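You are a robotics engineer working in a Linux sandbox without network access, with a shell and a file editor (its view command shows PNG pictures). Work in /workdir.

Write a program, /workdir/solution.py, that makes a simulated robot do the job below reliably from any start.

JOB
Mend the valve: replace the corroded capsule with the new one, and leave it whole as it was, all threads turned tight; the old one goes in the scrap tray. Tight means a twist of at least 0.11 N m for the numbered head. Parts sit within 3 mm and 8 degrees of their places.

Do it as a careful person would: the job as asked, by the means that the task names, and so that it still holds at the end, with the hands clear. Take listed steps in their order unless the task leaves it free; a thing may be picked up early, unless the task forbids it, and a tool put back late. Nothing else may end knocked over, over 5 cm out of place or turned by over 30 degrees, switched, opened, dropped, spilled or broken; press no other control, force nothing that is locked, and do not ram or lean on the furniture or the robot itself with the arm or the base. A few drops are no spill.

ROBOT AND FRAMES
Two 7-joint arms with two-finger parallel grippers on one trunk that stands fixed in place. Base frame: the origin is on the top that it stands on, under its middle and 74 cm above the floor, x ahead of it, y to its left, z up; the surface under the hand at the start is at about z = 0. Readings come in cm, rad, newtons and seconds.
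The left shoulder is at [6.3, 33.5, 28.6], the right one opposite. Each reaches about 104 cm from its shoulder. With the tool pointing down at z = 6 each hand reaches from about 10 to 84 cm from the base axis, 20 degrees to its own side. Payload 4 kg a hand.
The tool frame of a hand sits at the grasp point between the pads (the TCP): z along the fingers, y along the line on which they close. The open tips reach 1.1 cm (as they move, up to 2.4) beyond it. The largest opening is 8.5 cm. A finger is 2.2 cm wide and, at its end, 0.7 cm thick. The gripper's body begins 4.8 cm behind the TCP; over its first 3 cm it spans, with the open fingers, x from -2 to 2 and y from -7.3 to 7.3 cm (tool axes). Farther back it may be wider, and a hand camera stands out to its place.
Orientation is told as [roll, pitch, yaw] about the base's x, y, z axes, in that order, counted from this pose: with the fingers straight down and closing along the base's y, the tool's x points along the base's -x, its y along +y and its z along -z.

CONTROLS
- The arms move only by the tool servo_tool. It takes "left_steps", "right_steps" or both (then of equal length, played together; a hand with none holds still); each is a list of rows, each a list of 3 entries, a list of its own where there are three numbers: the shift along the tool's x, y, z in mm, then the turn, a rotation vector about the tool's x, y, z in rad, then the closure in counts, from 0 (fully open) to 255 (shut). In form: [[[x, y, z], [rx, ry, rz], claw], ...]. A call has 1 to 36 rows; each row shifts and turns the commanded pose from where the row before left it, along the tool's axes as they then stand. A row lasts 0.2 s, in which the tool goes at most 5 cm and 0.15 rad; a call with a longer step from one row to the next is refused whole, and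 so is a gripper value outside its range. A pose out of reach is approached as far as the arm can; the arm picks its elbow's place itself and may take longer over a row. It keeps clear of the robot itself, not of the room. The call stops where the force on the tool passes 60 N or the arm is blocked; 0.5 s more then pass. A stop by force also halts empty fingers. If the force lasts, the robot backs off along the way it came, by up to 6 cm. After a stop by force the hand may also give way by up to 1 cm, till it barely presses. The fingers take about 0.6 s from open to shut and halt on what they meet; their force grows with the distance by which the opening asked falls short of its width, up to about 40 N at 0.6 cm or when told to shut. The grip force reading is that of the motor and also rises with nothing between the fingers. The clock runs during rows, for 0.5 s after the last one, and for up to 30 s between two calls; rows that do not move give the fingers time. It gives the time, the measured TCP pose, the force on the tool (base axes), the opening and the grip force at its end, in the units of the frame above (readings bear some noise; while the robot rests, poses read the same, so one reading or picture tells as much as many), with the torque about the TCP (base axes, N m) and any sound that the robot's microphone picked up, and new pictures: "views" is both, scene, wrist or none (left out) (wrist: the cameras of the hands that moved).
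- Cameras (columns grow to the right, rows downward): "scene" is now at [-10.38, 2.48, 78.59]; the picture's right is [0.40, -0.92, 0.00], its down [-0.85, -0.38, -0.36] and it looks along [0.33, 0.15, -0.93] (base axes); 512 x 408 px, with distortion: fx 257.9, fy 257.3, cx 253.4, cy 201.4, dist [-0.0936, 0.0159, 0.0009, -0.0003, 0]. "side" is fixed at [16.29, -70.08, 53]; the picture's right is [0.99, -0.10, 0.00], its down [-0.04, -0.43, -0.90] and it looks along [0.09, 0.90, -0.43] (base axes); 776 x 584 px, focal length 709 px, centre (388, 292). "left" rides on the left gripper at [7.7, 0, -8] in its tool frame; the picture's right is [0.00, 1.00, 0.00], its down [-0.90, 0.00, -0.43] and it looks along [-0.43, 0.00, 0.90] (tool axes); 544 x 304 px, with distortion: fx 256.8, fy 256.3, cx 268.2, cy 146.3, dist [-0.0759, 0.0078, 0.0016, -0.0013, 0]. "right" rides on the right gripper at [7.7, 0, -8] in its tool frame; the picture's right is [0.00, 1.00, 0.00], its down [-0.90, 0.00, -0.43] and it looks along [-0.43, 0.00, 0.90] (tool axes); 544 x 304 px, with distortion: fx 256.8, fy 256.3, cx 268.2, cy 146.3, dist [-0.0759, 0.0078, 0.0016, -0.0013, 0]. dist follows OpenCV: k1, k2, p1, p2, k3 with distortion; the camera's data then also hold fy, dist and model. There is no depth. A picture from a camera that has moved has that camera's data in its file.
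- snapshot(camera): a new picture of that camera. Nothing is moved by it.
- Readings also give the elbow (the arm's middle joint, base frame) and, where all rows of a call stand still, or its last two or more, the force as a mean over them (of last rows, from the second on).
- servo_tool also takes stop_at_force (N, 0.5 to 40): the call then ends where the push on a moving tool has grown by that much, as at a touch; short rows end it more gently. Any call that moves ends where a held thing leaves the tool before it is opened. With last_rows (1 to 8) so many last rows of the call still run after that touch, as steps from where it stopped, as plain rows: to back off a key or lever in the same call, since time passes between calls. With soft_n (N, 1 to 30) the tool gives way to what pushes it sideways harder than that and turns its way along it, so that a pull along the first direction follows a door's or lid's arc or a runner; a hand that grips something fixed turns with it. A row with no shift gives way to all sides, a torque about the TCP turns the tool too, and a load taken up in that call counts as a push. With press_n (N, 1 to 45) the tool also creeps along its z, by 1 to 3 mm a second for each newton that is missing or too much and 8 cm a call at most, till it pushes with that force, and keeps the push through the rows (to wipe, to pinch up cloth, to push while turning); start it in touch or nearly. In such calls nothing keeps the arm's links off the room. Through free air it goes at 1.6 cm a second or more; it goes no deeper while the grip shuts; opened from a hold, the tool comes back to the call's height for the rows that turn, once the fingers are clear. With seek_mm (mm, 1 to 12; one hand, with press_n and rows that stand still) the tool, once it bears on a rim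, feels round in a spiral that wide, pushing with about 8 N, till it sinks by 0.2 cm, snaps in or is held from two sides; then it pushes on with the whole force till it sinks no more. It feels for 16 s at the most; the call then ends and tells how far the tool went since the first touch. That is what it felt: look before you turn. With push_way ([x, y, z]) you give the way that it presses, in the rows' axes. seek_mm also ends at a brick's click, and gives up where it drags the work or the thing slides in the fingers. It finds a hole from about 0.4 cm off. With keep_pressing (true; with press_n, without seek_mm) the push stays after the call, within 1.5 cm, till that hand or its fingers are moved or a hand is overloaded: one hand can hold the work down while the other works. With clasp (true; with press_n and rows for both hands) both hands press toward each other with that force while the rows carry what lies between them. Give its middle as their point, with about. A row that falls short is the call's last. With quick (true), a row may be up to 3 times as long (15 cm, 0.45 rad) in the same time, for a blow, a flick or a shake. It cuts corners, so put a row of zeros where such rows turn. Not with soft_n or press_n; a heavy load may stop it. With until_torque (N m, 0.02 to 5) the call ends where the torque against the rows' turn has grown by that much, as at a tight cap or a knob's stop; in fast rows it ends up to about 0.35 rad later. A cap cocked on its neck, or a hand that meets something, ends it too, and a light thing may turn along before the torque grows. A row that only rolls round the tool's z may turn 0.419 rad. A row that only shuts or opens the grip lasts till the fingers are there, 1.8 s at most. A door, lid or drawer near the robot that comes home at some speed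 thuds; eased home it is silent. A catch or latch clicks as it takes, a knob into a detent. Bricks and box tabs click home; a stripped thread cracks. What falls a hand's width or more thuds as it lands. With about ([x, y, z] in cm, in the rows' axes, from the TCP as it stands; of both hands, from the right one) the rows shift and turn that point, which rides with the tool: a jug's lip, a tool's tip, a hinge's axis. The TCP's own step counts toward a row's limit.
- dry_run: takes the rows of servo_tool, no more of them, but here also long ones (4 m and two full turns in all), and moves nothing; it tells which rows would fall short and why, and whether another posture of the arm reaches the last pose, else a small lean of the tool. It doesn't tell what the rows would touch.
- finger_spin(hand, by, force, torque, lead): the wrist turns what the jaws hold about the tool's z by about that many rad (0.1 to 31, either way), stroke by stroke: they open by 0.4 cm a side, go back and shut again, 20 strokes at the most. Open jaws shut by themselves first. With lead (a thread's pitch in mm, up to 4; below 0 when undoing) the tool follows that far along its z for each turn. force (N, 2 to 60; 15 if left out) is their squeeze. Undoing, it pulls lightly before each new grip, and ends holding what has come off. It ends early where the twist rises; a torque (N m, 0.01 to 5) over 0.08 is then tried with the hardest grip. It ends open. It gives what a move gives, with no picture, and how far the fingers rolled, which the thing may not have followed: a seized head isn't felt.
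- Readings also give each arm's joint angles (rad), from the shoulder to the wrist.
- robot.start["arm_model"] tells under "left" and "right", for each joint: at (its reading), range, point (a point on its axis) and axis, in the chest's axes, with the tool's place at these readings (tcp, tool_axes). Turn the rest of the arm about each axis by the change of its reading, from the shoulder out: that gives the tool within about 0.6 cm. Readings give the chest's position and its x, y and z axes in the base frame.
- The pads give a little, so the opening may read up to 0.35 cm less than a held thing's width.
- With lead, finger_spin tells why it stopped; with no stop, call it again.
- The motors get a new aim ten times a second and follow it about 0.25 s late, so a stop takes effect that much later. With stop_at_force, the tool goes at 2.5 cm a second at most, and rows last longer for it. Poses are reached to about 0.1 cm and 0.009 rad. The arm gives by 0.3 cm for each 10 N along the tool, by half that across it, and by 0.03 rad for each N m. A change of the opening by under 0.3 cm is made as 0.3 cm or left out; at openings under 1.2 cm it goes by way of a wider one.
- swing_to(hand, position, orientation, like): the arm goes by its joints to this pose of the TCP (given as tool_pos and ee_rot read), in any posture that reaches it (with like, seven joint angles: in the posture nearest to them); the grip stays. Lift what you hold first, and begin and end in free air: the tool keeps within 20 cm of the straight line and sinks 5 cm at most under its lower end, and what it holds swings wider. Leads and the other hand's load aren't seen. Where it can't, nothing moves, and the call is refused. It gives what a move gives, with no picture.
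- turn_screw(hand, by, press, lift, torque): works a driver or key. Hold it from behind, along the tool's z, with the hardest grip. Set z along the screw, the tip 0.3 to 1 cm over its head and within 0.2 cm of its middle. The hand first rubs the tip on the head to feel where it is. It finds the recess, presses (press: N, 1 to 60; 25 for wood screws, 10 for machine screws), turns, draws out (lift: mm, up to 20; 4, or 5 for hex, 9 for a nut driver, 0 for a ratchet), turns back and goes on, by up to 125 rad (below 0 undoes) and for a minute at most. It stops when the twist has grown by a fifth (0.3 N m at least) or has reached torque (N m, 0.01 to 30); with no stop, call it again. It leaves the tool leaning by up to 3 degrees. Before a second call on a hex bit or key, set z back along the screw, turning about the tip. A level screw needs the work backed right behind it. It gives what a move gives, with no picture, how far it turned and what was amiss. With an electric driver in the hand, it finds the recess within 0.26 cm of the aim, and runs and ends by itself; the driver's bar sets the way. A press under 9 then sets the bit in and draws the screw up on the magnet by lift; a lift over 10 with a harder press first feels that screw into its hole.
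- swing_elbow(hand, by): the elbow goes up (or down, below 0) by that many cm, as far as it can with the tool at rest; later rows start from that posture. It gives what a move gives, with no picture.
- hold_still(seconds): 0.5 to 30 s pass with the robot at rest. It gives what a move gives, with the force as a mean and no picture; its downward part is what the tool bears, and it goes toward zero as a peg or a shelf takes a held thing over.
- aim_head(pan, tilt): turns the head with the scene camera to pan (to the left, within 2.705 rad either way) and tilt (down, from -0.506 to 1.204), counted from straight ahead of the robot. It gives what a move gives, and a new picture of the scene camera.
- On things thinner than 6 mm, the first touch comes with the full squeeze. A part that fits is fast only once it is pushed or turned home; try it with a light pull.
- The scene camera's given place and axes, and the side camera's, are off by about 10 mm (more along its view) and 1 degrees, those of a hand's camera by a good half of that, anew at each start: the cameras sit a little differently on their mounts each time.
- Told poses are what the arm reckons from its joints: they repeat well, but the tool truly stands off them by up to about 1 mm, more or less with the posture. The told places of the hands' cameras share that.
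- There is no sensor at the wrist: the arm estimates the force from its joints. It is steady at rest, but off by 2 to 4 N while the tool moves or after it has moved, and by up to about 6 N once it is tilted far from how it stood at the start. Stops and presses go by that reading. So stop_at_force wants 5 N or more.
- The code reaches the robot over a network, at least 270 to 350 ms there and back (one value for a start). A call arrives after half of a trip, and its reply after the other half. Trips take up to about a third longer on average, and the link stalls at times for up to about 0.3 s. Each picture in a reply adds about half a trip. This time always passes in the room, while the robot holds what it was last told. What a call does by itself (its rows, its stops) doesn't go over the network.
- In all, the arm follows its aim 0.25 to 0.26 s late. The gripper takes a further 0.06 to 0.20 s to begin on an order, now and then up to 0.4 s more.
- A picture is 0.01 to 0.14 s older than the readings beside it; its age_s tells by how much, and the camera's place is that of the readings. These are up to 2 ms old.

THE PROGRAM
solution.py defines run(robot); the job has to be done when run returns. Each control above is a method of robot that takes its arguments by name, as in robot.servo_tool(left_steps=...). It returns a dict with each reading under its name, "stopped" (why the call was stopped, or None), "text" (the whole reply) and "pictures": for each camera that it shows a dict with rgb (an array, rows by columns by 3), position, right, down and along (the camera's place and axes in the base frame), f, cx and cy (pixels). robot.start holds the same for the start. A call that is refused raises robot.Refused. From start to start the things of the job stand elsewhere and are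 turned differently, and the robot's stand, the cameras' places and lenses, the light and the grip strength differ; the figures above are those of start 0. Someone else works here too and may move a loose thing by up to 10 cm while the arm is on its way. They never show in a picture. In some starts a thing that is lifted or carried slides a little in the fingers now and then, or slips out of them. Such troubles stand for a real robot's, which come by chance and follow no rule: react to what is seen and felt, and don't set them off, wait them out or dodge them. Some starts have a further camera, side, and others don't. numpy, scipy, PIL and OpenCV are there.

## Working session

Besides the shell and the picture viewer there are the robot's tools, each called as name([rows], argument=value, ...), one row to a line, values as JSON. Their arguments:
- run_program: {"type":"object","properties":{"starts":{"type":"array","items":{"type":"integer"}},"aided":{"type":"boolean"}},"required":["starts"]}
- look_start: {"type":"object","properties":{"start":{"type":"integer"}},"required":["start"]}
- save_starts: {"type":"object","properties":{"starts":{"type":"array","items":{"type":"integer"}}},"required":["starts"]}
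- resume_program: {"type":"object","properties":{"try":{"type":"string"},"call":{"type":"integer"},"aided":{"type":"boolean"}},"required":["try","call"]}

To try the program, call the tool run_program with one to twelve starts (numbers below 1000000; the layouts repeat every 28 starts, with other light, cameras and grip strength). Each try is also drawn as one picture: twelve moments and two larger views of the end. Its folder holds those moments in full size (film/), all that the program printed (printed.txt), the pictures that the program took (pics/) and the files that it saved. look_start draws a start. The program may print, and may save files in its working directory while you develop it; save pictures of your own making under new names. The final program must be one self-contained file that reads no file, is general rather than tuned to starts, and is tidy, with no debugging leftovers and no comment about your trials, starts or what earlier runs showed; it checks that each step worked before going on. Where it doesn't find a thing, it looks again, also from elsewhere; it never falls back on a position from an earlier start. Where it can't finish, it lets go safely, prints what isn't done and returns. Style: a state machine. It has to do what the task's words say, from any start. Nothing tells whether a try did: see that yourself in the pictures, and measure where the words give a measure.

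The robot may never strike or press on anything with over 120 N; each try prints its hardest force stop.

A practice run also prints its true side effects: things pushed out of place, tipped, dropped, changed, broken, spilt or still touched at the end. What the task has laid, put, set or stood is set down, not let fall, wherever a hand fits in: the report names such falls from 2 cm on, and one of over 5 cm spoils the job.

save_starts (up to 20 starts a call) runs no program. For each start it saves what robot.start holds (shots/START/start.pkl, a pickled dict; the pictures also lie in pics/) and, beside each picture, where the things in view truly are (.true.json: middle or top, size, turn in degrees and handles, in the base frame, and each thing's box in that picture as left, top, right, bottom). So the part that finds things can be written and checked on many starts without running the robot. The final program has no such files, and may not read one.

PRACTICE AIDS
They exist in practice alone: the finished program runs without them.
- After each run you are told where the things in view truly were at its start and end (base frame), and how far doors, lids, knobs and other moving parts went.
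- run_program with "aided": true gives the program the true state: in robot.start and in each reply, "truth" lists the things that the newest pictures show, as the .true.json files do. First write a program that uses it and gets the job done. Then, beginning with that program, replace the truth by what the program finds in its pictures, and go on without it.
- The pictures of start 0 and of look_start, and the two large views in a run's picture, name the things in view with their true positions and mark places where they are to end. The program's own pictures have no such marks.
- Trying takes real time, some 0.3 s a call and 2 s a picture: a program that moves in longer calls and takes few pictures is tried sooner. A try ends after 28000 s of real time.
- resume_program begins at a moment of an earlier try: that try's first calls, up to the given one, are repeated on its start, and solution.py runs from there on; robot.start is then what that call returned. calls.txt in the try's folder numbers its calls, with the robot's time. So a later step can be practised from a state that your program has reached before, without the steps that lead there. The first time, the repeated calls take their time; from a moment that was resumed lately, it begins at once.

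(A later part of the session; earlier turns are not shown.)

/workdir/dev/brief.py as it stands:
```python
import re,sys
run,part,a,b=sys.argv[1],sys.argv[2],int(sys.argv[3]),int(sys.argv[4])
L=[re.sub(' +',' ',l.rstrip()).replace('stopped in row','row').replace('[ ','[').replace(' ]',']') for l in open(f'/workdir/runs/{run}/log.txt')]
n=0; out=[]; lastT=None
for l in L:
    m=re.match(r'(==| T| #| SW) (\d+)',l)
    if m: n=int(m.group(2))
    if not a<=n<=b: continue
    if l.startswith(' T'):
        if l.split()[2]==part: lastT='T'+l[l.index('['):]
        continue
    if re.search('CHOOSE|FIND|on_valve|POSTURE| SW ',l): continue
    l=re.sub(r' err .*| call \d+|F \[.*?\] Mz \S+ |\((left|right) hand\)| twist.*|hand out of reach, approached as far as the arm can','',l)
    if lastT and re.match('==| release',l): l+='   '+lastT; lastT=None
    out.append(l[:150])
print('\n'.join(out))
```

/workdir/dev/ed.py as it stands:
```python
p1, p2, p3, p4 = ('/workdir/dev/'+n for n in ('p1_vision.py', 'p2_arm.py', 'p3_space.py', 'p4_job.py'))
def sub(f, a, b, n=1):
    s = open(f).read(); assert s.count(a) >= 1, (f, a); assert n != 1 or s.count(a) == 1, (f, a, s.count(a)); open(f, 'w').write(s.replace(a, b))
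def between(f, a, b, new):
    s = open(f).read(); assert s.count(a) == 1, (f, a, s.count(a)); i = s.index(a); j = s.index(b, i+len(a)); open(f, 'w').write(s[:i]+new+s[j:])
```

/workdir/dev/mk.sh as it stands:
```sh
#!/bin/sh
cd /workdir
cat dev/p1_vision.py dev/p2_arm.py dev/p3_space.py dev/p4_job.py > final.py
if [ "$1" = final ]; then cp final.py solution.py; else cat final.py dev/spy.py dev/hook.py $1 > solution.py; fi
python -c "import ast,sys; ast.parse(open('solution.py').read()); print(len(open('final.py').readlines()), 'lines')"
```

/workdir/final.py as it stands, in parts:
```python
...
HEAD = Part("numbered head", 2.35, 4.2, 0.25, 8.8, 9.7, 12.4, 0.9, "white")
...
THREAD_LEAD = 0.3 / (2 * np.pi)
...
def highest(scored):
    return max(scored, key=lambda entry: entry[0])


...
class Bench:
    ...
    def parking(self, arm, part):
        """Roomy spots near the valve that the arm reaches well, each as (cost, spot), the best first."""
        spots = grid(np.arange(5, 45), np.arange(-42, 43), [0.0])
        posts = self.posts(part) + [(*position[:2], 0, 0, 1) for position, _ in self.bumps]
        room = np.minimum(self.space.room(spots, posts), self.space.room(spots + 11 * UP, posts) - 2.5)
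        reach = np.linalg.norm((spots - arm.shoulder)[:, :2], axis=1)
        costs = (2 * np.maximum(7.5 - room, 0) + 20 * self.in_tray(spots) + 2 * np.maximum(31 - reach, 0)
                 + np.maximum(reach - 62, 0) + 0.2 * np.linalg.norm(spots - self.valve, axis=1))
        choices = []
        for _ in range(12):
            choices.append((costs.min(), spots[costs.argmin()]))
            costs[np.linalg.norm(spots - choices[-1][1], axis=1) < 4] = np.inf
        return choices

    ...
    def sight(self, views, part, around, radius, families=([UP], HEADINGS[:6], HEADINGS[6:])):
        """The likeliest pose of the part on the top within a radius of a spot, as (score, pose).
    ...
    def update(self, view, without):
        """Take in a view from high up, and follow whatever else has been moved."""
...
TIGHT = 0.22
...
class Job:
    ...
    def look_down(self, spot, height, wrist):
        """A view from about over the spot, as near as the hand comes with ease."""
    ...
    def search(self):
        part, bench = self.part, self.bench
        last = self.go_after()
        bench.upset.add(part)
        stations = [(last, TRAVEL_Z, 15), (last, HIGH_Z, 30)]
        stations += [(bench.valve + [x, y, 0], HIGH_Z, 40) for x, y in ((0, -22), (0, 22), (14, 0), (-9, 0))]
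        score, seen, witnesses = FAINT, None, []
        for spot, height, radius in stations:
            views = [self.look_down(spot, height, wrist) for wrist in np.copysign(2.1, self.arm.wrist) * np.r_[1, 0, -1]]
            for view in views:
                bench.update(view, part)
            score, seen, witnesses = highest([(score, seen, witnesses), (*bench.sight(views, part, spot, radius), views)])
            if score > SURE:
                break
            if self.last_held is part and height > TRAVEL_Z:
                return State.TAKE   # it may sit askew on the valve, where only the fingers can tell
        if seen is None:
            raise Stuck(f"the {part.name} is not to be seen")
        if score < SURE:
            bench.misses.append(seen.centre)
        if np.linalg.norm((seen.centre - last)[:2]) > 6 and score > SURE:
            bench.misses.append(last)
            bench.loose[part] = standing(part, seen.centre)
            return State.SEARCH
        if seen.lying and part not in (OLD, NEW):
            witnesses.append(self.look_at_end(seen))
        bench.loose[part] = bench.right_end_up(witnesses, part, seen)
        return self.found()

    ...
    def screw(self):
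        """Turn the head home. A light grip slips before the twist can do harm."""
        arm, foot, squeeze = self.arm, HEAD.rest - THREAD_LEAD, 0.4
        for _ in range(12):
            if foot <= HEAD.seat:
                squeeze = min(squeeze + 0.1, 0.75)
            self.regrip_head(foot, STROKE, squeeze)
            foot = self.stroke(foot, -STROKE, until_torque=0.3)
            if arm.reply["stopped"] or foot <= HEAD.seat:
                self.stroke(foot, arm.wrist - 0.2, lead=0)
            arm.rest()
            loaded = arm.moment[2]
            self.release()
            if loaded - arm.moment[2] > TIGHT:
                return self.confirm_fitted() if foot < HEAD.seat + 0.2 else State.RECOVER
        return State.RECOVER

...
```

```bash
cd /workdir && grep -n "^==" runs/034_start209/log.txt | grep -v CHOOSE | awk '{printf "%s:%s:%s ", $2, $3, $4}'; echo; python dev/brief.py 034_start209 capsule 140 330 | cut -c1-200 | head -70
```

```text
0:SURVEY:left 44:TAKE:tamper 51:PARK:tamper 60:TAKE:numbered 64:UNSCREW:numbered 99:PARK:numbered 108:TAKE:pressure 115:PARK:pressure 123:PARK:pressure 133:TAKE:corroded 140:SCRAP:corroded 149:FIND:new 151:PICK:new 163:PARK:new 172:FIND:new 174:PICK:new 186:FIT:new 194:FIND:pressure 196:PICK:pressure 208:FIT:pressure 216:FIND:numbered 218:PICK:numbered 230:FIT:numbered 237:SCREW:numbered 257:RECOVER:numbered 263:TAKE:numbered 267:UNSCREW:numbered 292:PARK:numbered 302:FIND:numbered 302:SEARCH:numbered 308:PICK:numbered 320:FIT:numbered 327:SCREW:numbered 366:FIND:tamper 368:PICK:tamper 380:FIT:tamper 385:SNAP:tamper 398:INSPECT:left 
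== 140 SCRAP corroded capsule left 392.8
 plan -0.5 [33.23 -11.71 4.54 -1. 0. 0.71 2. 1.5 0. 2.26]
 held [0.03 -0. 2.58] [-0. -0. -1.]
 # 145 l 406.5 [33.29, -11.67, 4.56] [0.006, -0.004, 1.112] w 2.0 row 6 : TOUCH
 release [33.27 -11.68 0.38]
 sight corroded 1 4 1.77 [33.23 -11.56 2. 0. 0. 1.]
 sight new 1 13 1.58 [18.02 5.99 1.6 0. 0. 1.]
== 151 PICK new capsule left 415.4
 plan -0.1 [17.6 6.09 3.71 -2.19 -0.2 0.09 2. 1.5 4.34 0.38]
 sight new 1 4 2.0 [17.97 5.94 1.6 0. 0. 1.]
 held [-0.1 0. 2.16] [-0.2 0. -0.98]
== 163 PARK new capsule left 447.7   T[17.4, 6.2, 20.0] 135.0 0
 plan -0.5 [37.75 -3.2 3.84 -1.59 -0.1 0.62 2. 1.5 4.21 2.85]
 held [-0.1 0. 2.24] [-0.2 0. -0.98]
 # 168 l 462.7 [37.71, -3.15, 3.83] [0.0, -0.092, 0.684] w 1.96 row 7 : TOUCH
 release [37.94 -2.96 0.01]   T[37.7, -3.1, 1.6] -172.0 0
 sight new 1 4 1.84 [37.73 -3.16 1.6 0. 0. 1.]
 sight new 1 13 1.73 [37.69 -3.13 1.6 0. 0. 1.]
== 174 PICK new capsule left 471.4
 plan -0.1 [37.69 -3.13 4.16 -1.8 0. 0.63 2. 1.5 0.16 3.03]
 sight new 1 4 2.0 [37.75 -3.16 1.6 0. 0. 1.]
 held [0.03 0. 2.47] [-0. 0. -1.]
== 186 FIT new capsule left 503.2   T[37.7, -3.2, 19.6] -172.0 0
 held [0.03 0. 2.44] [0. 0. -1.]
 # 190 l 512.2 [23.04, -1.02, 12.88] [-0.002, -0.005, 1.22] w 2.0 row 10 : TOUCH
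 release [23.04 -1.04 8.84]   T[23.0, -1.1, 10.4] -130.0 0
 sight pressure 1 13 1.84 [6.09 -15.07 0.85 0. 0. 1.]
== 196 PICK pressure cup left 520.3
 plan -0.1 [6.09 -15.07 2.61 -1. 0. 0.61 2.8 1.5 0.12 2.15]
 sight pressure 1 4 1.88 [6.1 -15.06 0.85 0. 0. 1.]
 held [-0.01 -0. 1.81] [0. -0. -1.]
== 208 FIT pressure cup left 551.7
 held [-0.01 0. 1.75] [0. -0. -1.]
 # 212 l 560.1 [23.08, -1.06, 13.38] [0.002, 0.0, 1.222] w 2.79 row 10 : TOUCH
 release [23.08 -1.05 10.78]   T[23.0, -1.0, 10.4] -130.0 0
 sight numbered 1 13 2.0 [24.88 -22.01 2.1 0. 0. 1.]
== 218 PICK numbered head left 568.1
 plan -0.1 [24.88 -22.01 3.38 -0.6 0. 0.79 4.7 1.5 0.13 3.09]
 sight numbered 1 4 1.95 [24.88 -22. 2.1 0. 0. 1.]
 held [-0.01 0. 1.19] [-0. -0. -1.]
== 230 FIT numbered head left 598.9
 held [-0.01 0. 1.24] [-0. -0. -1.]
 # 234 l 608.8 [23.01, -1.03, 13.09] [0.0, -0.002, 2.669] w 4.69 row 14 : TOUCH
 # 236 l 613.4 [23.01, -1.04, 13.04] [0.0, -0.004, 1.665] w 4.69 row 6 : TOUCH
 release [23.01 -1.02 9.7]
== 237 SCREW numbered head left 614.7
 release [23. -1.02 9.51]
 release [23. -1.04 9.39]
 release [23.02 -1.04 9.26]
 release [23. -1.03 9.12]
== 257 RECOVER numbered head left 680.9
== 263 TAKE numbered head left 690.1
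== 267 UNSCREW numbered head left 701.1
 # 269 l 709.2 [23.09, -1.01, 12.26] [0.0, 0.0, -2.852] w 4.51 row 6 : TOUCH
 release [23.03 -1.03 8.92]
 # 274 l 725.9 [23.05, -1.01, 12.49] [0.0, 0.0, -2.854] w 4.69 row 5 : TOUCH
 release [23.03 -1.02 9.07]
 # 279 l 742.3 [23.08, -1.02, 12.63] [0.0, 0.002, -2.857] w 4.69 row 6 : TOUCH
 release [23. -1.04 9.21]
 # 284 l 758.7 [23.08, -1.0, 12.75] [0.007, 0.0, -2.857] w 4.55 row 6 : TOUCH
 release [23.01 -1.03 9.32]
 held [-0.06 -0. 0.94] [-0. -0. -1.]
== 292 PARK numbered head left 780.0
 plan -0.5 [24.98 -22.06 3.05 -0.6 0. 0.79 4.7 1.5 2.1 3.16]
 held [-0.06 -0. 1.] [-0. -0. -1.]
 # 298 l 799.5 [25.02, -22.12, 3.12] [0.002, 0.0, 1.298] w 4.69 row 6 : TOUCH
 release [25.04 -22.06 0.02]
 sight numbered 1 4 2.0 [24.99 -22.14 2.1 0. 0. 1.]
== 302 SEARCH numbered head left 804.8
 sight numbered 3 15 1.96 [24.98 -22.14 2.1 0. 0. 1.]
```

```bash
cd /workdir && awk '/^== 237 SCREW/,/^== 267/' runs/034_start209/log.txt | grep -v " T .*\(tray\|guard\)" | cut -c1-200 | head -50; awk '/^== 327 SCREW/,/^== 366/' runs/034_start209/log.txt | grep -v " T " | cut -c1-200 | head -30; sed -n 245,275p runs/034_start209/calls.txt | cut -c1-200
```

```text
== 237 SCREW numbered head left 614.7
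      T 240 numbered head [23.0, -1.0, 11.7] 51.0 0
   release [23.   -1.02  9.51] twist 0.02 wrist -1.4
      T 245 numbered head [23.0, -1.0, 11.5] -108.0 0
   release [23.   -1.04  9.39] twist 0.01 wrist -1.4
      T 250 numbered head [23.0, -1.0, 11.4] 91.0 0
   release [23.02 -1.04  9.26] twist -0.03 wrist -1.4
      T 255 numbered head [23.0, -1.0, 11.3] -69.0 0
   release [23.   -1.03  9.12] twist 0.23 wrist -1.4
== 257 RECOVER numbered head left 680.9
   on_valve numbered head True
== 263 TAKE numbered head left 690.1
== 267 UNSCREW numbered head left 701.1
== 327 SCREW numbered head left 873.7
   release [23.   -1.04  9.49] twist 0.01 wrist -1.4
   release [22.98 -1.03  9.37] twist 0.16 wrist -1.4
   release [23.   -1.04  9.22] twist 0.1 wrist -1.4
   release [23.02 -1.04  9.13] twist -0.1 wrist -1.4
   release [22.99 -1.07  8.99] twist 0.08 wrist -1.4
   release [23.02 -1.04  8.84] twist -0.04 wrist -1.4
   # 360 l 980.5 [23.09, -1.11, 12.07] [-0.002, -0.003, 2.257] F [1.6, -2.6, 0.1] Mz -0.07 w 4.64 stopped in row 12 (left hand): the torque grew by the amount asked 
   release [22.99 -0.99  8.8 ] twist 0.36 wrist 0.03
   on_valve numbered head True
== 366 CHOOSE numbered head left 991.9
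245 646.7 s servo_tool
246 648.1 s hold_still
247 649.8 s servo_tool
248 655.5 s servo_tool
249 657.0 s servo_tool
250 662.7 s servo_tool
251 664.0 s hold_still
252 665.4 s servo_tool
253 671.1 s servo_tool
254 672.4 s servo_tool
255 678.2 s servo_tool
256 679.6 s hold_still
257 680.9 s servo_tool
258 682.8 s hold_still
259 683.9 s servo_tool
260 685.5 s servo_tool
261 687.5 s hold_still
262 690.1 s servo_tool
263 690.5 s snapshot
264 691.8 s servo_tool
265 694.8 s servo_tool
266 699.7 s servo_tool
267 701.1 s servo_tool
268 706.9 s servo_tool
269 709.2 s servo_tool
270 711.0 s servo_tool
271 716.6 s servo_tool
272 718.2 s servo_tool
273 723.9 s servo_tool
274 725.9 s servo_tool
275 727.4 s servo_tool
```

```bash
cd /workdir && cat dev/sum.py; python dev/sum.py 034; python dev/sum.py 032
```

```text
import re,glob,sys
for d in sorted(glob.glob('/workdir/runs/%s*'%sys.argv[1])):
    L=[re.sub(' +',' ',l.rstrip()) for l in open(d+'/log.txt')]
    st=''; tw=[]; snap=None; offers=0; F=0
    for l in L:
        if l.startswith('=='): st=l.split()[2]
        if st=='SCREW' and 'release' in l: tw.append(re.search(r'twist (\S+)',l).group(1))
        if st=='FIT' and ' held' in l: offers+=1
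        m=re.search(r'F \[(.*?)\]',l)
        if m: F=max(F,max(abs(float(x)) for x in m.group(1).split(',')))
    cal=[re.findall(r'\[(.*?)\]',l)[-1].split() for l in L if ' cal ' in l and '[' in l]
    print(d.split('_')[-1],'twist',' '.join(tw[-3:]),'n',len(tw),'offers',offers,'Fmax',F,'cal',max(abs(float(x)) for c in cal for x in c),'reach',sum('out of reach' in l for l in L),'SW',sum(' SW ' in l for l in L),'POST',sum('POSTURE' in l for l in L),'leant',sum('leant' in l for l in L),'novalve',sum('on_valve' in l and 'False' in l for l in L))
start208 twist -0.04 0.03 0.48 n 8 offers 4 Fmax 35.0 cal 0.04 reach 6 SW 1 POST 6 leant 0 novalve 6
start209 twist 0.08 -0.04 0.36 n 11 offers 5 Fmax 20.3 cal 0.06 reach 0 SW 1 POST 0 leant 0 novalve 0
start210 twist 0.02 0.16 0.34 n 8 offers 4 Fmax 36.8 cal 0.04 reach 2 SW 1 POST 0 leant 0 novalve 0
start211 twist -0.05 -0.1 0.27 n 7 offers 7 Fmax 25.7 cal 0.03 reach 0 SW 1 POST 0 leant 0 novalve 0
start212 twist -0.04 -0.02 0.32 n 7 offers 3 Fmax 3.9 cal 0.05 reach 0 SW 9 POST 38 leant 0 novalve 8
start213 twist 0.19 0.21 0.43 n 9 offers 4 Fmax 26.3 cal 0.07 reach 0 SW 2 POST 0 leant 0 novalve 0
start214 twist 0.22 0.07 0.35 n 9 offers 4 Fmax 16.2 cal 0.08 reach 0 SW 0 POST 0 leant 0 novalve 2
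start215 twist 0.03 -0.02 0.38 n 7 offers 4 Fmax 17.9 cal 0.05 reach 2 SW 2 POST 0 leant 0 novalve 0
start196 twist -0.02 -0.14 0.45 n 9 offers 4 Fmax 30.6 cal 0.02 reach 0 SW 1 POST 0 leant 0 novalve 0
start197 twist 0.02 -0.02 0.3 n 7 offers 4 Fmax 22.3 cal 0.05 reach 0 SW 0 POST 0 leant 0 novalve 0
start198 twist 0.03 0.21 0.33 n 9 offers 4 Fmax 28.5 cal 0.05 reach 1 SW 0 POST 2 leant 0 novalve 2
start199 twist 0.06 0.05 0.39 n 8 offers 4 Fmax 14.9 cal 0.05 reach 0 SW 0 POST 0 leant 0 novalve 0
start200 twist 0.0 0.19 0.39 n 8 offers 4 Fmax 24.4 cal 0.03 reach 0 SW 0 POST 0 leant 0 novalve 0
start201 twist -0.06 -0.01 0.48 n 8 offers 4 Fmax 18.0 cal 0.07 reach 0 SW 0 POST 0 leant 0 novalve 0
start202 twist -0.03 0.2 0.34 n 9 offers 6 Fmax 21.0 cal 0.05 reach 0 SW 1 POST 0 leant 0 novalve 0
start203 twist 0.0 -0.03 0.43 n 8 offers 6 Fmax 29.5 cal 0.04 reach 0 SW 0 POST 0 leant 0 novalve 0
start204 twist 0.1 -0.02 0.48 n 7 offers 4 Fmax 21.8 cal 0.03 reach 0 SW 0 POST 0 leant 0 novalve 0
start205 twist -0.01 -0.02 0.4 n 7 offers 4 Fmax 30.2 cal 0.06 reach 0 SW 0 POST 0 leant 0 novalve 0
start206 twist 0.16 0.1 0.55 n 8 offers 4 Fmax 20.8 cal 0.05 reach 0 SW 1 POST 0 leant 0 novalve 0
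start207 twist -0.03 -0.01 0.57 n 7 offers 4 Fmax 25.7 cal 0.04 reach 0 SW 1 POST 0 leant 0 novalve 0
```

```bash
cd /workdir && cat > /tmp/e.py <<'E'
import sys; sys.path.insert(0,'/workdir/dev')
from ed import *
sub(p3, '''        reach = np.linalg.norm((spots - arm.shoulder)[:, :2], axis=1)
''', '''        reach, gap = (np.linalg.norm((spots - arm.shoulder * [1, side, 1])[:, :2], axis=1) for side in (1, -1))
''')
sub(p3, '''        choices = []
        for _ in range(12):
''', '''        if part in self.upset:
            costs += 0.7 * np.maximum(27 - gap, 0)  # a leaning hand needs more distance from the other arm
        choices = []
        for _ in range(12):
''')
sub(p4, '''        """Turn the head home. A light grip slips before the twist can do harm."""
        arm, foot, squeeze = self.arm, HEAD.rest - THREAD_LEAD, 0.4
        for _ in range(12):
''', '''        """Turn the head until it is felt tight twice running. A light grip slips before the twist can do harm."""
        arm, foot, squeeze, twists = self.arm, HEAD.rest - THREAD_LEAD, 0.4, [0.0]
        for _ in range(16):
''')
sub(p4, '''            if loaded - arm.moment[2] > TIGHT:
''', '''            twists.append(loaded - arm.moment[2])
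            if min(twists[-2:]) > TIGHT:
''')
sub(p4, '''            views = [self.look_down(spot, height, wrist) for wrist in np.copysign(2.1, self.arm.wrist) * np.r_[1, 0, -1]]
            for view in views:
                bench.update(view, part)
            score, seen, witnesses = highest([(score, seen, witnesses), (*bench.sight(views, part, spot, radius), views)])
''', '''            nearest = np.copysign(2.1, self.arm.wrist)
            views = [self.look_down(spot, height, wrist) for wrist in (nearest, 0, -nearest)]
            for view in views:
                bench.update(view, part)
            sighting = *bench.sight(views, part, spot, radius), views
            score, seen, witnesses = highest([(score, seen, witnesses), sighting])
''')
E
python /tmp/e.py && sh dev/mk.sh && awk 'length>120{print FILENAME": "FNR}' final.py
```

```text
1433 lines
```

run_program(starts=[212,208,216,217,218,219,220,221,222,223], aided=true)

```text
start 212: the program ran to its end; ended at 852 s after 335 calls; force stops 0; side effects: none; picture: runs/035_start212/film.png
truly, at the start (base frame, cm): capsule middle [42.4, 6.3, 1.6], turned -12.0 degrees; numbered head middle [23.0, 9.0, 10.9], turned -90.0 degrees; tamper guard middle [23.0, 9.0, 10.8], turned -90.0 degrees; scrap top [22.7, -7.2, 0.4], turned -96.0 degrees; leaflet middle [61.2, 17.7, 13.3], turned -90.0 degrees; scrap tray middle [22.7, -7.2, 1.1], turned -96.0 degrees; black lead plug middle [29.6, 41.4, 0.7], turned 180.0 degrees; white lead middle [24.6, 37.0, 0.3]
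truly, at the end (base frame, cm): capsule middle [23.0, 9.0, 10.4], turned -37.0 degrees; numbered head middle [23.0, 9.0, 10.9], turned -89.0 degrees; tamper guard middle [23.0, 9.0, 10.8], turned -93.0 degrees; corroded capsule middle [22.6, -7.2, 2.0], turned -112.0 degrees; scrap top [22.7, -7.2, 0.4], turned -96.0 degrees; grey lead plug middle [24.8, 57.3, 0.7], turned 180.0 degrees; white lead plug middle [24.8, 48.5, 0.7], turned 0.0 degrees; black lead plug middle [29.6, 41.4, 0.7], turned 180.0 degrees
The valve is mended, and the corroded capsule is in the scrap tray.
surv take park take unsc park park take park take scra find:new pick fit find:pre pick fit find:num pick fit scre find:tam pick reco:tam find:tam sear:tam sear:tam pick fit snap insp

start 208: the program ran to its end; ended at 1867 s after 740 calls; force stops 0; side effects: none; picture: runs/035_start208/film.png
truly, at the start (base frame, cm): capsule middle [16.3, 17.4, 1.6], turned 17.0 degrees; numbered head middle [23.0, 9.0, 10.9], turned -90.0 degrees; tamper guard middle [23.0, 9.0, 10.8], turned -90.0 degrees; scrap top [27.3, -6.5, 0.4], turned -104.0 degrees; leaflet middle [56.5, 1.4, 13.3], turned -80.0 degrees; black lead plug middle [29.6, 41.4, 0.7], turned 180.0 degrees; white lead plug middle [24.8, 48.5, 0.7], turned 0.0 degrees; grey lead plug middle [24.8, 57.3, 0.7], turned 180.0 degrees; scrap tray middle [27.3, -6.5, 1.1], turned -104.0 degrees; white lead middle [24.6, 37.0, 0.3]
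truly, at the end (base frame, cm): capsule middle [23.0, 9.1, 10.4], turned -28.0 degrees; pressure cup middle [17.0, -1.9, 1.4], turned -154.0 degrees; numbered head middle [35.1, -19.0, 2.1], turned -123.0 degrees; tamper guard middle [8.1, 16.0, 3.0], turned -59.0 degrees; corroded capsule middle [27.3, -6.3, 2.0], turned -119.0 degrees; scrap top [27.3, -6.5, 0.4], turned -104.0 degrees; grey lead plug middle [24.8, 57.3, 0.7], turned 180.0 degrees; white lead plug middle [24.8, 48.5, 0.7], turned 0.0 degrees; black lead plug middle [29.6, 41.4, 0.7], turned 180.0 degrees
Stopped: step FIND keeps failing. Not done: fit the pressure cup; fit the numbered head; fit the tamper guard.
surv take park take unsc park take park reco:pre find:pre sear:pre take scra find:new pick fit find:pre sear:pre pick park find:pre sear:pre pick park find:pre sear:pre pick park find:pre sear:pre pick park find:pre sear:pre pick park find:pre sear:pre pick park find:pre sear:pre pick park find:pre sear:pre pick park find:pre sear:pre pick park find:pre sear:pre pick park find:pre sear:pre pick park find:pre sear:pre pick park find:pre sear:pre pick park find:pre sear:pre pick park find:pre sear:pre pick park find:pre sear:pre pick park find:pre sear:pre pick park find:pre sear:pre pick park find:pre sear:pre pick park choo

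start 216: the program ran to its end; ended at 732 s after 290 calls; force stops 0; side effects: none; picture: runs/035_start216/film.png
truly, at the start (base frame, cm): capsule middle [21.6, 11.6, 1.6], turned -174.0 degrees; numbered head middle [23.0, 4.0, 10.9], turned -90.0 degrees; tamper guard middle [23.0, 4.0, 10.8], turned -90.0 degrees; scrap top [18.4, -5.0, 0.4], turned 62.0 degrees; leaflet middle [52.4, -4.8, 13.3], turned -89.0 degrees; scrap tray middle [18.4, -5.0, 1.1], turned 62.0 degrees; white lead plug middle [24.8, 20.6, 0.7], turned -180.0 degrees; yellow lead plug middle [20.0, 24.7, 0.7], turned 180.0 degrees; white lead middle [24.6, 32.0, 0.3]; black lead plug middle [29.6, 36.4, 0.7], turned 180.0 degrees
truly, at the end (base frame, cm): capsule middle [23.0, 4.0, 10.4], turned -168.0 degrees; numbered head middle [23.0, 4.0, 10.9], turned -92.0 degrees; tamper guard middle [23.0, 4.0, 10.8], turned -93.0 degrees; corroded capsule middle [18.1, -4.5, 2.0], turned -80.0 degrees; scrap top [18.4, -5.0, 0.4], turned 62.0 degrees; grey lead plug middle [24.8, 52.3, 0.7], turned 180.0 degrees; white lead plug middle [24.8, 43.5, 0.7], turned 0.0 degrees
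The valve is mended, and the corroded capsule is in the scrap tray.
surv take park take unsc park park take park take scra find:new pick fit find:pre pick fit find:num pick fit scre find:tam pick fit snap insp

start 217: the program ran to its end; ended at 788 s after 321 calls; force stops 0; side effects: none; picture: runs/035_start217/film.png
truly, at the start (base frame, cm): capsule middle [31.9, 5.4, 1.6], turned -48.0 degrees; numbered head middle [23.0, -11.0, 10.9], turned -90.0 degrees; tamper guard middle [23.0, -11.0, 10.8], turned -90.0 degrees; scrap top [37.9, -14.6, 0.4], turned 148.0 degrees; leaflet middle [59.1, -9.8, 13.3], turned -99.0 degrees; scrap tray middle [37.9, -14.6, 1.1], turned 148.0 degrees
truly, at the end (base frame, cm): capsule middle [23.0, -11.1, 10.4], turned -12.0 degrees; numbered head middle [23.0, -11.0, 10.9], turned -88.0 degrees; tamper guard middle [23.0, -11.0, 10.8], turned -89.0 degrees; corroded capsule middle [37.9, -14.5, 2.0], turned -54.0 degrees; scrap top [37.9, -14.6, 0.4], turned 148.0 degrees
The valve is mended, and the corroded capsule is in the scrap tray.
surv take park take unsc park take park take scra find:new pick park find:new pick fit find:pre pick fit find:num pick fit scre find:tam pick fit snap insp

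start 218: the program ran to its end; ended at 784 s after 307 calls; force stops 0; side effects: none; picture: runs/035_start218/film.png
truly, at the start (base frame, cm): capsule middle [36.4, 1.4, 1.6], turned -149.0 degrees; numbered head middle [23.0, 4.0, 10.9], turned -90.0 degrees; tamper guard middle [23.0, 4.0, 10.8], turned -90.0 degrees; scrap top [24.2, -10.8, 0.4], turned -65.0 degrees; leaflet middle [53.5, -4.7, 13.3], turned -101.0 degrees; white lead plug middle [24.8, 20.6, 0.7], turned -180.0 degrees; scrap tray middle [24.2, -10.8, 1.1], turned -65.0 degrees; black lead plug middle [29.6, 36.4, 0.7], turned -180.0 degrees; white lead middle [24.6, 32.0, 0.3]; yellow lead plug middle [20.0, 24.7, 0.7], turned -180.0 degrees; white lead plug middle [24.8, 43.5, 0.7], turned 0.0 degrees; folded teal t-shirt middle [60.8, -45.0, 3.1], turned 1.0 degrees
truly, at the end (base frame, cm): capsule middle [23.0, 4.0, 10.4], turned -167.0 degrees; numbered head middle [23.0, 4.0, 10.9], turned -92.0 degrees; tamper guard middle [23.0, 4.0, 10.8], turned -90.0 degrees; corroded capsule middle [24.2, -10.7, 2.0], turned -82.0 degrees; scrap top [24.2, -10.8, 0.4], turned -65.0 degrees; grey lead plug middle [24.8, 52.3, 0.7], turned -180.0 degrees; white lead plug middle [24.8, 43.5, 0.7], turned 0.0 degrees
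The valve is mended, and the corroded capsule is in the scrap tray.
surv take park take unsc park take park take scra find:new pick fit find:pre pick fit find:num pick fit scre find:tam pick fit snap insp

start 219: the program ran to its end; ended at 801 s after 308 calls; force stops 0; side effects: none; picture: runs/035_start219/film.png
truly, at the start (base frame, cm): capsule middle [5.1, -7.3, 1.6], turned 136.0 degrees; numbered head middle [23.0, -1.0, 10.9], turned -90.0 degrees; tamper guard middle [23.0, -1.0, 10.8], turned -90.0 degrees; scrap top [21.5, -16.0, 0.4], turned -120.0 degrees; leaflet middle [59.2, -9.1, 13.3], turned -93.0 degrees; folded teal t-shirt middle [60.8, -50.0, 3.1], turned 1.0 degrees; folded blue t-shirt middle [60.5, -50.9, 1.0], turned -1.0 degrees; scrap tray middle [21.5, -16.0, 1.1], turned -120.0 degrees; white lead plug middle [24.8, 15.6, 0.7], turned -180.0 degrees
truly, at the end (base frame, cm): capsule middle [23.0, -1.1, 10.4], turned 118.0 degrees; numbered head middle [23.0, -1.0, 10.9], turned -94.0 degrees; tamper guard middle [23.0, -1.0, 10.8], turned -99.0 degrees; corroded capsule middle [21.5, -16.2, 2.0], turned -101.0 degrees; scrap top [21.5, -16.1, 0.4], turned -120.0 degrees; grey lead plug middle [24.8, 47.3, 0.7], turned 180.0 degrees
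The valve is mended, and the corroded capsule is in the scrap tray.
surv take park reco:tam find:tam sear:tam take unsc park take park take scra find:new pick fit find:pre pick fit find:num pick fit scre find:tam sear:tam pick fit snap insp

start 220: the program ran to its end; ended at 1002 s after 381 calls; force stops 0; side effects: none; picture: runs/035_start220/film.png
truly, at the start (base frame, cm): capsule middle [41.4, 3.1, 1.6], turned -104.0 degrees; numbered head middle [23.0, 4.0, 10.9], turned -90.0 degrees; tamper guard middle [23.0, 4.0, 10.8], turned -90.0 degrees; scrap top [20.6, -10.7, 0.4], turned -72.0 degrees; leaflet middle [54.4, -5.3, 13.3], turned -92.0 degrees; white lead plug middle [24.8, 20.6, 0.7], turned -180.0 degrees; black lead plug middle [29.6, 36.4, 0.7], turned -180.0 degrees; white lead middle [24.6, 32.0, 0.3]; scrap tray middle [20.6, -10.7, 1.1], turned -72.0 degrees; yellow lead plug middle [20.0, 24.7, 0.7], turned -180.0 degrees; white lead plug middle [24.8, 43.5, 0.7], turned 0.0 degrees
truly, at the end (base frame, cm): capsule middle [23.0, 4.0, 10.4], turned 112.0 degrees; numbered head middle [23.0, 4.0, 10.9], turned -84.0 degrees; tamper guard middle [23.0, 4.0, 10.8], turned -87.0 degrees; corroded capsule middle [20.5, -10.9, 2.0], turned -98.0 degrees; scrap top [20.6, -10.7, 0.4], turned -72.0 degrees; grey lead plug middle [24.8, 52.3, 0.7], turned -180.0 degrees; white lead plug middle [24.8, 43.5, 0.7], turned 0.0 degrees
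The valve is mended, and the corroded capsule is in the scrap tray.
surv take park take unsc park take park take scra find:new pick reco:new find:new sear:new pick park find:new sear:new pick park find:new sear:new pick fit find:pre pick fit find:num pick fit scre find:tam pick fit snap insp

start 221: the program ran to its end; ended at 1170 s after 460 calls; force stops 0; side effects: none; picture: runs/035_start221/film.png
truly, at the start (base frame, cm): capsule middle [13.7, -9.4, 1.6], turned 103.0 degrees; numbered head middle [23.0, -11.0, 10.9], turned -90.0 degrees; tamper guard middle [23.0, -11.0, 10.8], turned -90.0 degrees; scrap top [29.8, -24.2, 0.4], turned -114.0 degrees; leaflet middle [56.7, -15.3, 13.3], turned -101.0 degrees; scrap tray middle [29.8, -24.2, 1.1], turned -114.0 degrees; white lead plug middle [24.8, 5.6, 0.7], turned -180.0 degrees; folded teal t-shirt middle [60.8, -60.0, 3.1], turned 1.0 degrees
truly, at the end (base frame, cm): 
The valve is mended, and the corroded capsule is in the scrap tray.
surv take park take unsc park take park take scra find:new pick reco:new find:new sear:new pick park find:new sear:new pick park find:new sear:new pick park find:new sear:new pick reco:new find:new sear:new pick park find:new sear:new pick fit find:pre pick fit find:num pick fit scre find:tam sear:tam pick fit snap insp

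start 222: the program ran to its end; ended at 1195 s after 471 calls; force stops 0; side effects: none; picture: runs/035_start222/film.png
truly, at the start (base frame, cm): capsule middle [34.9, 11.9, 1.6], turned 171.0 degrees; numbered head middle [23.0, 9.0, 10.9], turned -90.0 degrees; tamper guard middle [23.0, 9.0, 10.8], turned -90.0 degrees; scrap top [24.4, -2.2, 0.4], turned 94.0 degrees; leaflet middle [56.9, 10.7, 13.3], turned -106.0 degrees; black lead plug middle [29.6, 41.4, 0.7], turned 180.0 degrees; white lead middle [24.6, 37.0, 0.3]; white lead plug middle [24.8, 25.6, 0.7], turned -180.0 degrees; white lead plug middle [24.8, 48.5, 0.7], turned 0.0 degrees; yellow lead plug middle [20.0, 29.7, 0.7], turned 180.0 degrees; scrap tray middle [24.4, -2.2, 1.1], turned 94.0 degrees
truly, at the end (base frame, cm): capsule middle [23.0, 9.0, 10.4], turned 136.0 degrees; numbered head middle [23.0, 9.0, 10.9], turned -12.0 degrees; tamper guard middle [23.0, 9.0, 10.8], turned -90.0 degrees; corroded capsule middle [24.2, -2.3, 2.0], turned -64.0 degrees; scrap top [24.4, -2.2, 0.4], turned 94.0 degrees; grey lead plug middle [24.8, 57.3, 0.7], turned 180.0 degrees; white lead plug middle [24.8, 48.5, 0.7], turned 0.0 degrees; black lead plug middle [29.6, 41.4, 0.7], turned 180.0 degrees
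The valve is mended, and the corroded capsule is in the scrap tray.
surv take park take unsc park take park take scra find:new pick fit find:pre pick sear:pre pick fit find:num pick fit scre reco:num take unsc park find:num sear:num pick fit scre find:tam pick fit snap insp

start 223: the program ran to its end; ended at 937 s after 375 calls; force stops 0; side effects: none; picture: runs/035_start223/film.png
truly, at the start (base frame, cm): capsule middle [8.4, -19.1, 1.6], turned -177.0 degrees; numbered head middle [23.0, -11.0, 10.9], turned -90.0 degrees; tamper guard middle [23.0, -11.0, 10.8], turned -90.0 degrees; scrap top [21.4, -24.8, 0.4], turned -59.0 degrees; leaflet middle [62.2, -16.9, 13.3], turned -89.0 degrees; folded teal t-shirt middle [60.8, -60.0, 3.1], turned 1.0 degrees
truly, at the end (base frame, cm): capsule middle [23.0, -11.1, 10.4], turned -124.0 degrees; numbered head middle [23.0, -11.0, 10.9], turned -90.0 degrees; tamper guard middle [23.0, -11.0, 10.8], turned -90.0 degrees; corroded capsule middle [21.9, -25.1, 2.0], turned -38.0 degrees; scrap top [21.8, -25.1, 0.4], turned -58.0 degrees
The valve is mended, and the corroded capsule is in the scrap tray.
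surv take park take unsc park take park reco:pre find:pre sear:pre take scra find:new pick fit find:pre sear:pre pick park find:pre sear:pre pick park find:pre sear:pre pick fit find:num pick fit scre find:tam pick fit snap insp
```

```bash
cd /workdir && grep -n "^==" runs/035_start222/log.txt | grep -v CHOOSE | awk '{printf "%s:%s:%s ", $2, $3, $4}'; echo; awk '/^== .* FIT pressure/,/^== .* FIND tamper/' runs/035_start222/log.txt | grep -v " T .*\(tray\|guard\)" | sed 's/  */ /g' | cut -c1-170 | grep -v "sight\|plan\|FIND\|CHOOSE" | head -130
```

```text
0:SURVEY:left 41:TAKE:tamper 48:PARK:tamper 57:TAKE:numbered 61:UNSCREW:numbered 96:PARK:numbered 105:TAKE:pressure 112:PARK:pressure 122:TAKE:corroded 129:SCRAP:corroded 138:FIND:new 140:PICK:new 154:FIT:new 162:FIND:pressure 164:PICK:pressure 171:SEARCH:pressure 177:PICK:pressure 189:FIT:pressure 201:FIND:numbered 203:PICK:numbered 215:FIT:numbered 222:SCREW:numbered 312:RECOVER:numbered 318:TAKE:numbered 322:UNSCREW:numbered 357:PARK:numbered 366:FIND:numbered 366:SEARCH:numbered 372:PICK:numbered 384:FIT:numbered 391:SCREW:numbered 436:FIND:tamper 438:PICK:tamper 450:FIT:tamper 455:SNAP:tamper 468:INSPECT:right 
== 189 FIT pressure cup right 513.5
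 T 190 pressure cup [23.0, 9.0, 15.1] -117.0 0
 held [ 0.03 -0. 1.75] [-0. 0. -1.] err [-0.03 -0.02 0.01]
 T 192 pressure cup [23.0, 9.0, 13.3] -117.0 0
 T 193 capsule [23.0, 9.0, 10.4] 136.0 0
 T 193 pressure cup [23.0, 9.0, 12.6] -117.0 0
 # 193 r 520.0 [23.06, 8.96, 14.43] [0.0, 0.0, -1.145] F [-1.5, -0.2, -1.1] Mz -0.02 w 2.85 stopped in row 6 (right hand): TOUCH 
 T 194 pressure cup [23.0, 9.0, 14.1] -117.0 0
 held [ 0.03 -0. 1.85] [-0. 0. -1.] err [-0.02 -0. 0.12]
 T 196 pressure cup [22.9, 9.2, 13.3] -117.0 0
 T 197 capsule [23.0, 9.1, 10.4] 136.0 1
 T 197 pressure cup [23.0, 9.2, 11.6] -117.0 1
 # 197 r 525.8 [23.01, 9.1, 13.3] [0.0, 0.0, -1.145] F [-0.2, -1.3, 1.4] Mz 0.05 w 2.85 stopped in row 9 (right hand): TOUCH 
 T 198 capsule [23.0, 9.0, 10.4] 136.0 0
 T 198 pressure cup [23.0, 9.1, 11.6] -117.0 0
 release [23. 9.12 10.6 ] twist 0.01 wrist 0.8
 on_valve pressure cup True
== 203 PICK numbered head right 534.2
 T 212 numbered head [31.0, -14.0, 2.1] -111.0 0
 held [0. 0. 1.26] [-0. 0. -1.] err [-0.04 -0.03 0. ]
 T 214 numbered head [31.0, -14.0, 5.1] -111.0 0
 T 215 numbered head [31.0, -14.0, 20.7] -111.0 0
== 215 FIT numbered head right 564.9
 T 216 numbered head [23.0, 9.0, 16.7] -91.0 1
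 T 217 numbered head [23.0, 9.0, 16.8] -91.0 1
 held [ 0. -0. 1.21] [-0. 0. -1.] err [-0.02 -0.03 0.03]
 T 218 numbered head [23.0, 9.0, 14.9] -91.0 0
 T 219 numbered head [23.0, 9.0, 11.8] -91.0 0
 # 219 r 574.3 [22.99, 8.95, 13.11] [0.003, -0.001, -1.325] F [-0.1, -0.4, 1.2] Mz -0.09 w 4.56 stopped in row 16 (right hand): TOUCH 
 T 220 numbered head [23.0, 9.0, 11.8] -148.0 0
 # 221 r 579.6 [22.96, 8.96, 13.06] [0.004, -0.002, -2.32] F [-2.2, -1.7, 0.9] Mz 0.01 w 4.56 stopped in row 6 (right hand): TOUCH 
 release [22.97 8.96 9.75] twist -0.03 wrist -0.38
== 222 SCREW numbered head right 581.0
 T 225 numbered head [23.0, 9.0, 11.7] 52.0 0
 release [22.97 8.98 9.5 ] twist 0.07 wrist -1.4
 T 230 numbered head [23.0, 9.0, 11.5] -109.0 0
 T 232 numbered head [23.0, 9.0, 11.5] -110.0 0
 release [22.98 9.01 9.37] twist 0.01 wrist -1.4
 T 235 numbered head [23.0, 9.0, 11.4] 90.0 0
 release [22.97 8.99 9.25] twist -0.05 wrist -1.4
 T 240 numbered head [23.0, 9.0, 11.3] -71.0 0
 release [22.97 9. 9.14] twist -0.04 wrist -1.4
 T 245 numbered head [23.0, 9.0, 11.1] 129.0 0
 T 246 numbered head [23.0, 9.0, 11.1] 128.0 0
 release [22.97 8.98 9. ] twist 0.05 wrist -1.4
 T 250 numbered head [23.0, 9.0, 11.0] -32.0 0
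 release [22.98 8.99 8.86] twist 0.11 wrist -1.4
 T 255 numbered head [23.0, 9.0, 10.9] -89.0 0
 # 255 r 685.2 [23.02, 9.02, 12.0] [0.0, -0.003, -1.618] F [0.0, -2.9, 0.5] Mz -0.1 w 4.68 stopped in row 10 (right hand): the torque grew by the amount asked 
 T 256 numbered head [23.0, 9.0, 10.9] -91.0 0
 release [22.97 8.95 8.89] twist -0.04 wrist 0.13
 T 261 numbered head [23.0, 9.0, 10.9] -86.0 0
 # 261 r 696.0 [22.96, 9.03, 12.22] [0.0, 0.0, -0.581] F [-0.4, -0.9, 0.2] Mz -0.09 w 4.64 stopped in row 2 (right hand): the torque grew by the amount asked 
 T 262 numbered head [23.0, 9.0, 10.9] -90.0 0
 release [23.08 8.92 8.82] twist 0.13 wrist 1.17
 T 267 numbered head [23.0, 9.0, 10.9] -86.0 0
 # 267 r 705.2 [22.91, 9.08, 12.2] [-0.002, 0.002, -0.572] F [-4.3, 1.0, -0.5] Mz -0.2 w 4.68 stopped in row 2 (right hand): the torque grew by the amount asked 
 T 268 numbered head [23.0, 9.0, 10.9] -91.0 0
 release [23.09 8.93 8.84] twist 0.02 wrist 1.17
 T 273 numbered head [23.0, 9.0, 10.9] -88.0 0
 # 273 r 715.0 [23.23, 8.86, 12.18] [0.002, 0.0, -0.567] F [0.6, -2.4, 0.4] Mz -0.14 w 4.68 stopped in row 2 (right hand): the torque grew by the amount asked 
 T 274 numbered head [23.0, 9.0, 10.9] -91.0 0
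 release [22.89 9.12 8.81] twist 0.16 wrist 1.19
 T 279 numbered head [23.0, 9.0, 10.9] -88.0 0
 # 279 r 724.2 [22.96, 9.05, 12.22] [-0.002, 0.005, -0.564] F [0.5, 1.7, -0.6] Mz -0.25 w 4.68 stopped in row 2 (right hand): the torque grew by the amount asked 
 T 280 numbered head [23.0, 9.0, 10.9] -91.0 0
 release [23.08 8.94 8.8 ] twist 0.03 wrist 1.18
 T 285 numbered head [23.0, 9.0, 10.9] -88.0 0
 # 285 r 733.3 [23.18, 8.9, 12.2] [0.003, -0.004, -0.567] F [0.3, -1.6, 0.1] Mz -0.12 w 4.68 stopped in row 2 (right hand): the torque grew by the amount asked 
 T 286 numbered head [23.0, 9.0, 10.9] -91.0 0
 release [22.99 9.02 8.83] twist 0.17 wrist 1.18
 T 291 numbered head [23.0, 9.0, 10.9] -88.0 0
 # 291 r 742.3 [22.85, 9.1, 12.22] [0.004, 0.002, -0.562] F [-0.4, -0.2, 0.6] Mz -0.23 w 4.68 stopped in row 2 (right hand): the torque grew by the amount asked 
 T 292 numbered head [23.0, 9.0, 10.9] -91.0 0
 release [23.09 8.9 8.8 ] twist 0.08 wrist 1.18
 T 297 numbered head [23.0, 9.0, 10.9] -87.0 0
 # 297 r 751.0 [23.06, 8.97, 12.21] [-0.002, -0.002, -0.56] F [-1.6, -1.1, 0.3] Mz -0.18 w 4.68 stopped in row 2 (right hand): the torque grew by the amount asked 
 T 298 numbered head [23.0, 9.0, 10.9] -91.0 0
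 release [22.92 9.09 8.81] twist 0.19 wrist 1.19
 T 303 numbered head [23.0, 9.0, 10.9] -88.0 0
 # 303 r 759.7 [23.01, 9.01, 12.22] [0.0, 0.002, -0.562] F [0.3, 0.9, 0.2] Mz -0.2 w 4.68 stopped in row 2 (right hand): the torque grew by the amount asked 
 T 304 numbered head [23.0, 9.0, 10.9] -91.0 0
 release [23.02 8.99 8.79] twist 0.02 wrist 1.19
 T 309 numbered head [23.0, 9.0, 10.9] -87.0 0
 # 309 r 768.9 [22.91, 9.08, 12.19] [-0.002, 0.002, -0.546] F [-2.2, 1.3, 0.7] Mz -0.24 w 4.68 stopped in row 2 (right hand): the torque grew by the amount asked 
 T 310 numbered head [23.0, 9.0, 10.9] -91.0 0
 release [23.06 8.94 8.82] twist 0.18 wrist 1.2
== 312 RECOVER numbered head right 773.2
 on_valve numbered head True
== 318 TAKE numbered head right 782.1
== 322 UNSCREW numbered head right 795.6
 T 323 numbered head [23.0, 9.0, 11.1] 71.0 0
 # 324 r 803.5 [22.93, 9.07, 12.34] [-0.004, 0.008, -0.536] F [0.3, 1.7, -1.4] Mz -0.11 w 4.6 stopped in row 6 (right hand): TOUCH 
 release [23. 9.02 8.95] twist -0.13 wrist 1.4
 T 328 numbered head [23.0, 9.0, 11.2] -129.0 0
 # 329 r 819.7 [22.83, 9.11, 12.56] [0.0, 0.0, -0.545] F [0.5, 0.4, 0.5] Mz -0.02 w 4.64 stopped in row 6 (right hand): TOUCH 
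 release [22.99 9.02 9.09] twist 0.0 wrist 1.4
 T 333 numbered head [23.0, 9.0, 11.3] 31.0 0
 # 334 r 835.8 [23.12, 8.91, 12.59] [0.002, -0.007, -0.543] F [-0.1, -3.7, -0.5] Mz 0.0 w 4.68 stopped in row 5 (right hand): TOUCH 
 release [22.97 9. 9.2 ] twist 0.01 wrist 1.4
 T 337 numbered head [23.0, 9.0, 11.3] 32.0 0
 T 338 numbered head [23.0, 9.0, 11.5] -168.0 0
 # 339 r 852.8 [23.06, 8.97, 12.74] [0.0, -0.007, -0.548] F [2.0, -1.5, -1.7] Mz -0.02 w 4.56 stopped in row 6 (right hand): TOUCH 
 release [22.96 9.03 9.33] twist -0.05 wrist 1.4
 T 343 numbered head [23.0, 9.0, 11.6] -8.0 0
 # 344 r 868.8 [23.08, 8.97, 12.9] [0.0, -0.003, -0.539] F [-0.2, -0.6, -1.7] Mz -0.12 w 4.64 stopped in row 6 (right hand): TOUCH 
 release [22.96 9.04 9.46] twist -0.14 wrist 1.4
 T 348 numbered head [23.0, 9.0, 11.7] 152.0 0
 # 349 r 885.4 [22.99, 9.02, 12.99] [-0.002, -0.002, -0.546] F [-0.4, -0.8, -1.3] Mz -0.11 w 4.68 stopped in row 5 (right hand): TOUCH 
 release [22.97 9.03 9.6 ] twist 0.02 wrist 1.4
 T 352 numbered head [23.0, 9.0, 11.7] 153.0 0
 T 353 numbered head [23.0, 9.0, 11.9] -47.0 0
 T 354 numbered head [23.0, 9.0, 12.4] -47.0 0
 T 355 numbered head [22.9, 9.0, 15.0] -47.0 0
 T 356 numbered head [23.0, 9.0, 20.8] -47.0 0
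 T 357 numbered head [22.9, 9.0, 20.8] -47.0 0
 held [0.03 0. 1.35] [-0. -0. -1.] err [-0.07 0.04 0.05]
== 357 PARK numbered head right 906.8
 T 359 numbered head [35.0, -12.0, 20.8] -113.0 0
 held [0.03 0. 1.26] [-0. -0. -1.] err [-0.05 -0.02 -0.01]
 T 361 numbered head [35.0, -12.1, 2.8] -113.0 0
 T 362 numbered head [35.0, -12.1, 2.1] -113.0 0
 # 362 r 922.6 [34.99, -12.08, 3.37] [0.0, 0.002, -1.7] F [0.0, -0.4, 1.5] Mz 0.04 w 4.56 stopped in row 5 (right hand): TOUCH 
 release [ 34.99 -12.05 0.01] twist -0.01 wrist 0.8
== 366 SEARCH numbered head right 928.0
== 372 PICK numbered head right 944.5
 T 381 numbered head [35.1, -12.1, 2.1] -113.0 0
 held [0.02 0. 1.22] [-0. 0. -1.] err [ 0.04 -0.01 -0. ]
 T 383 numbered head [35.1, -12.0, 5.1] -113.0 0
 T 384 numbered head [35.1, -12.0, 20.8] -113.0 0
```

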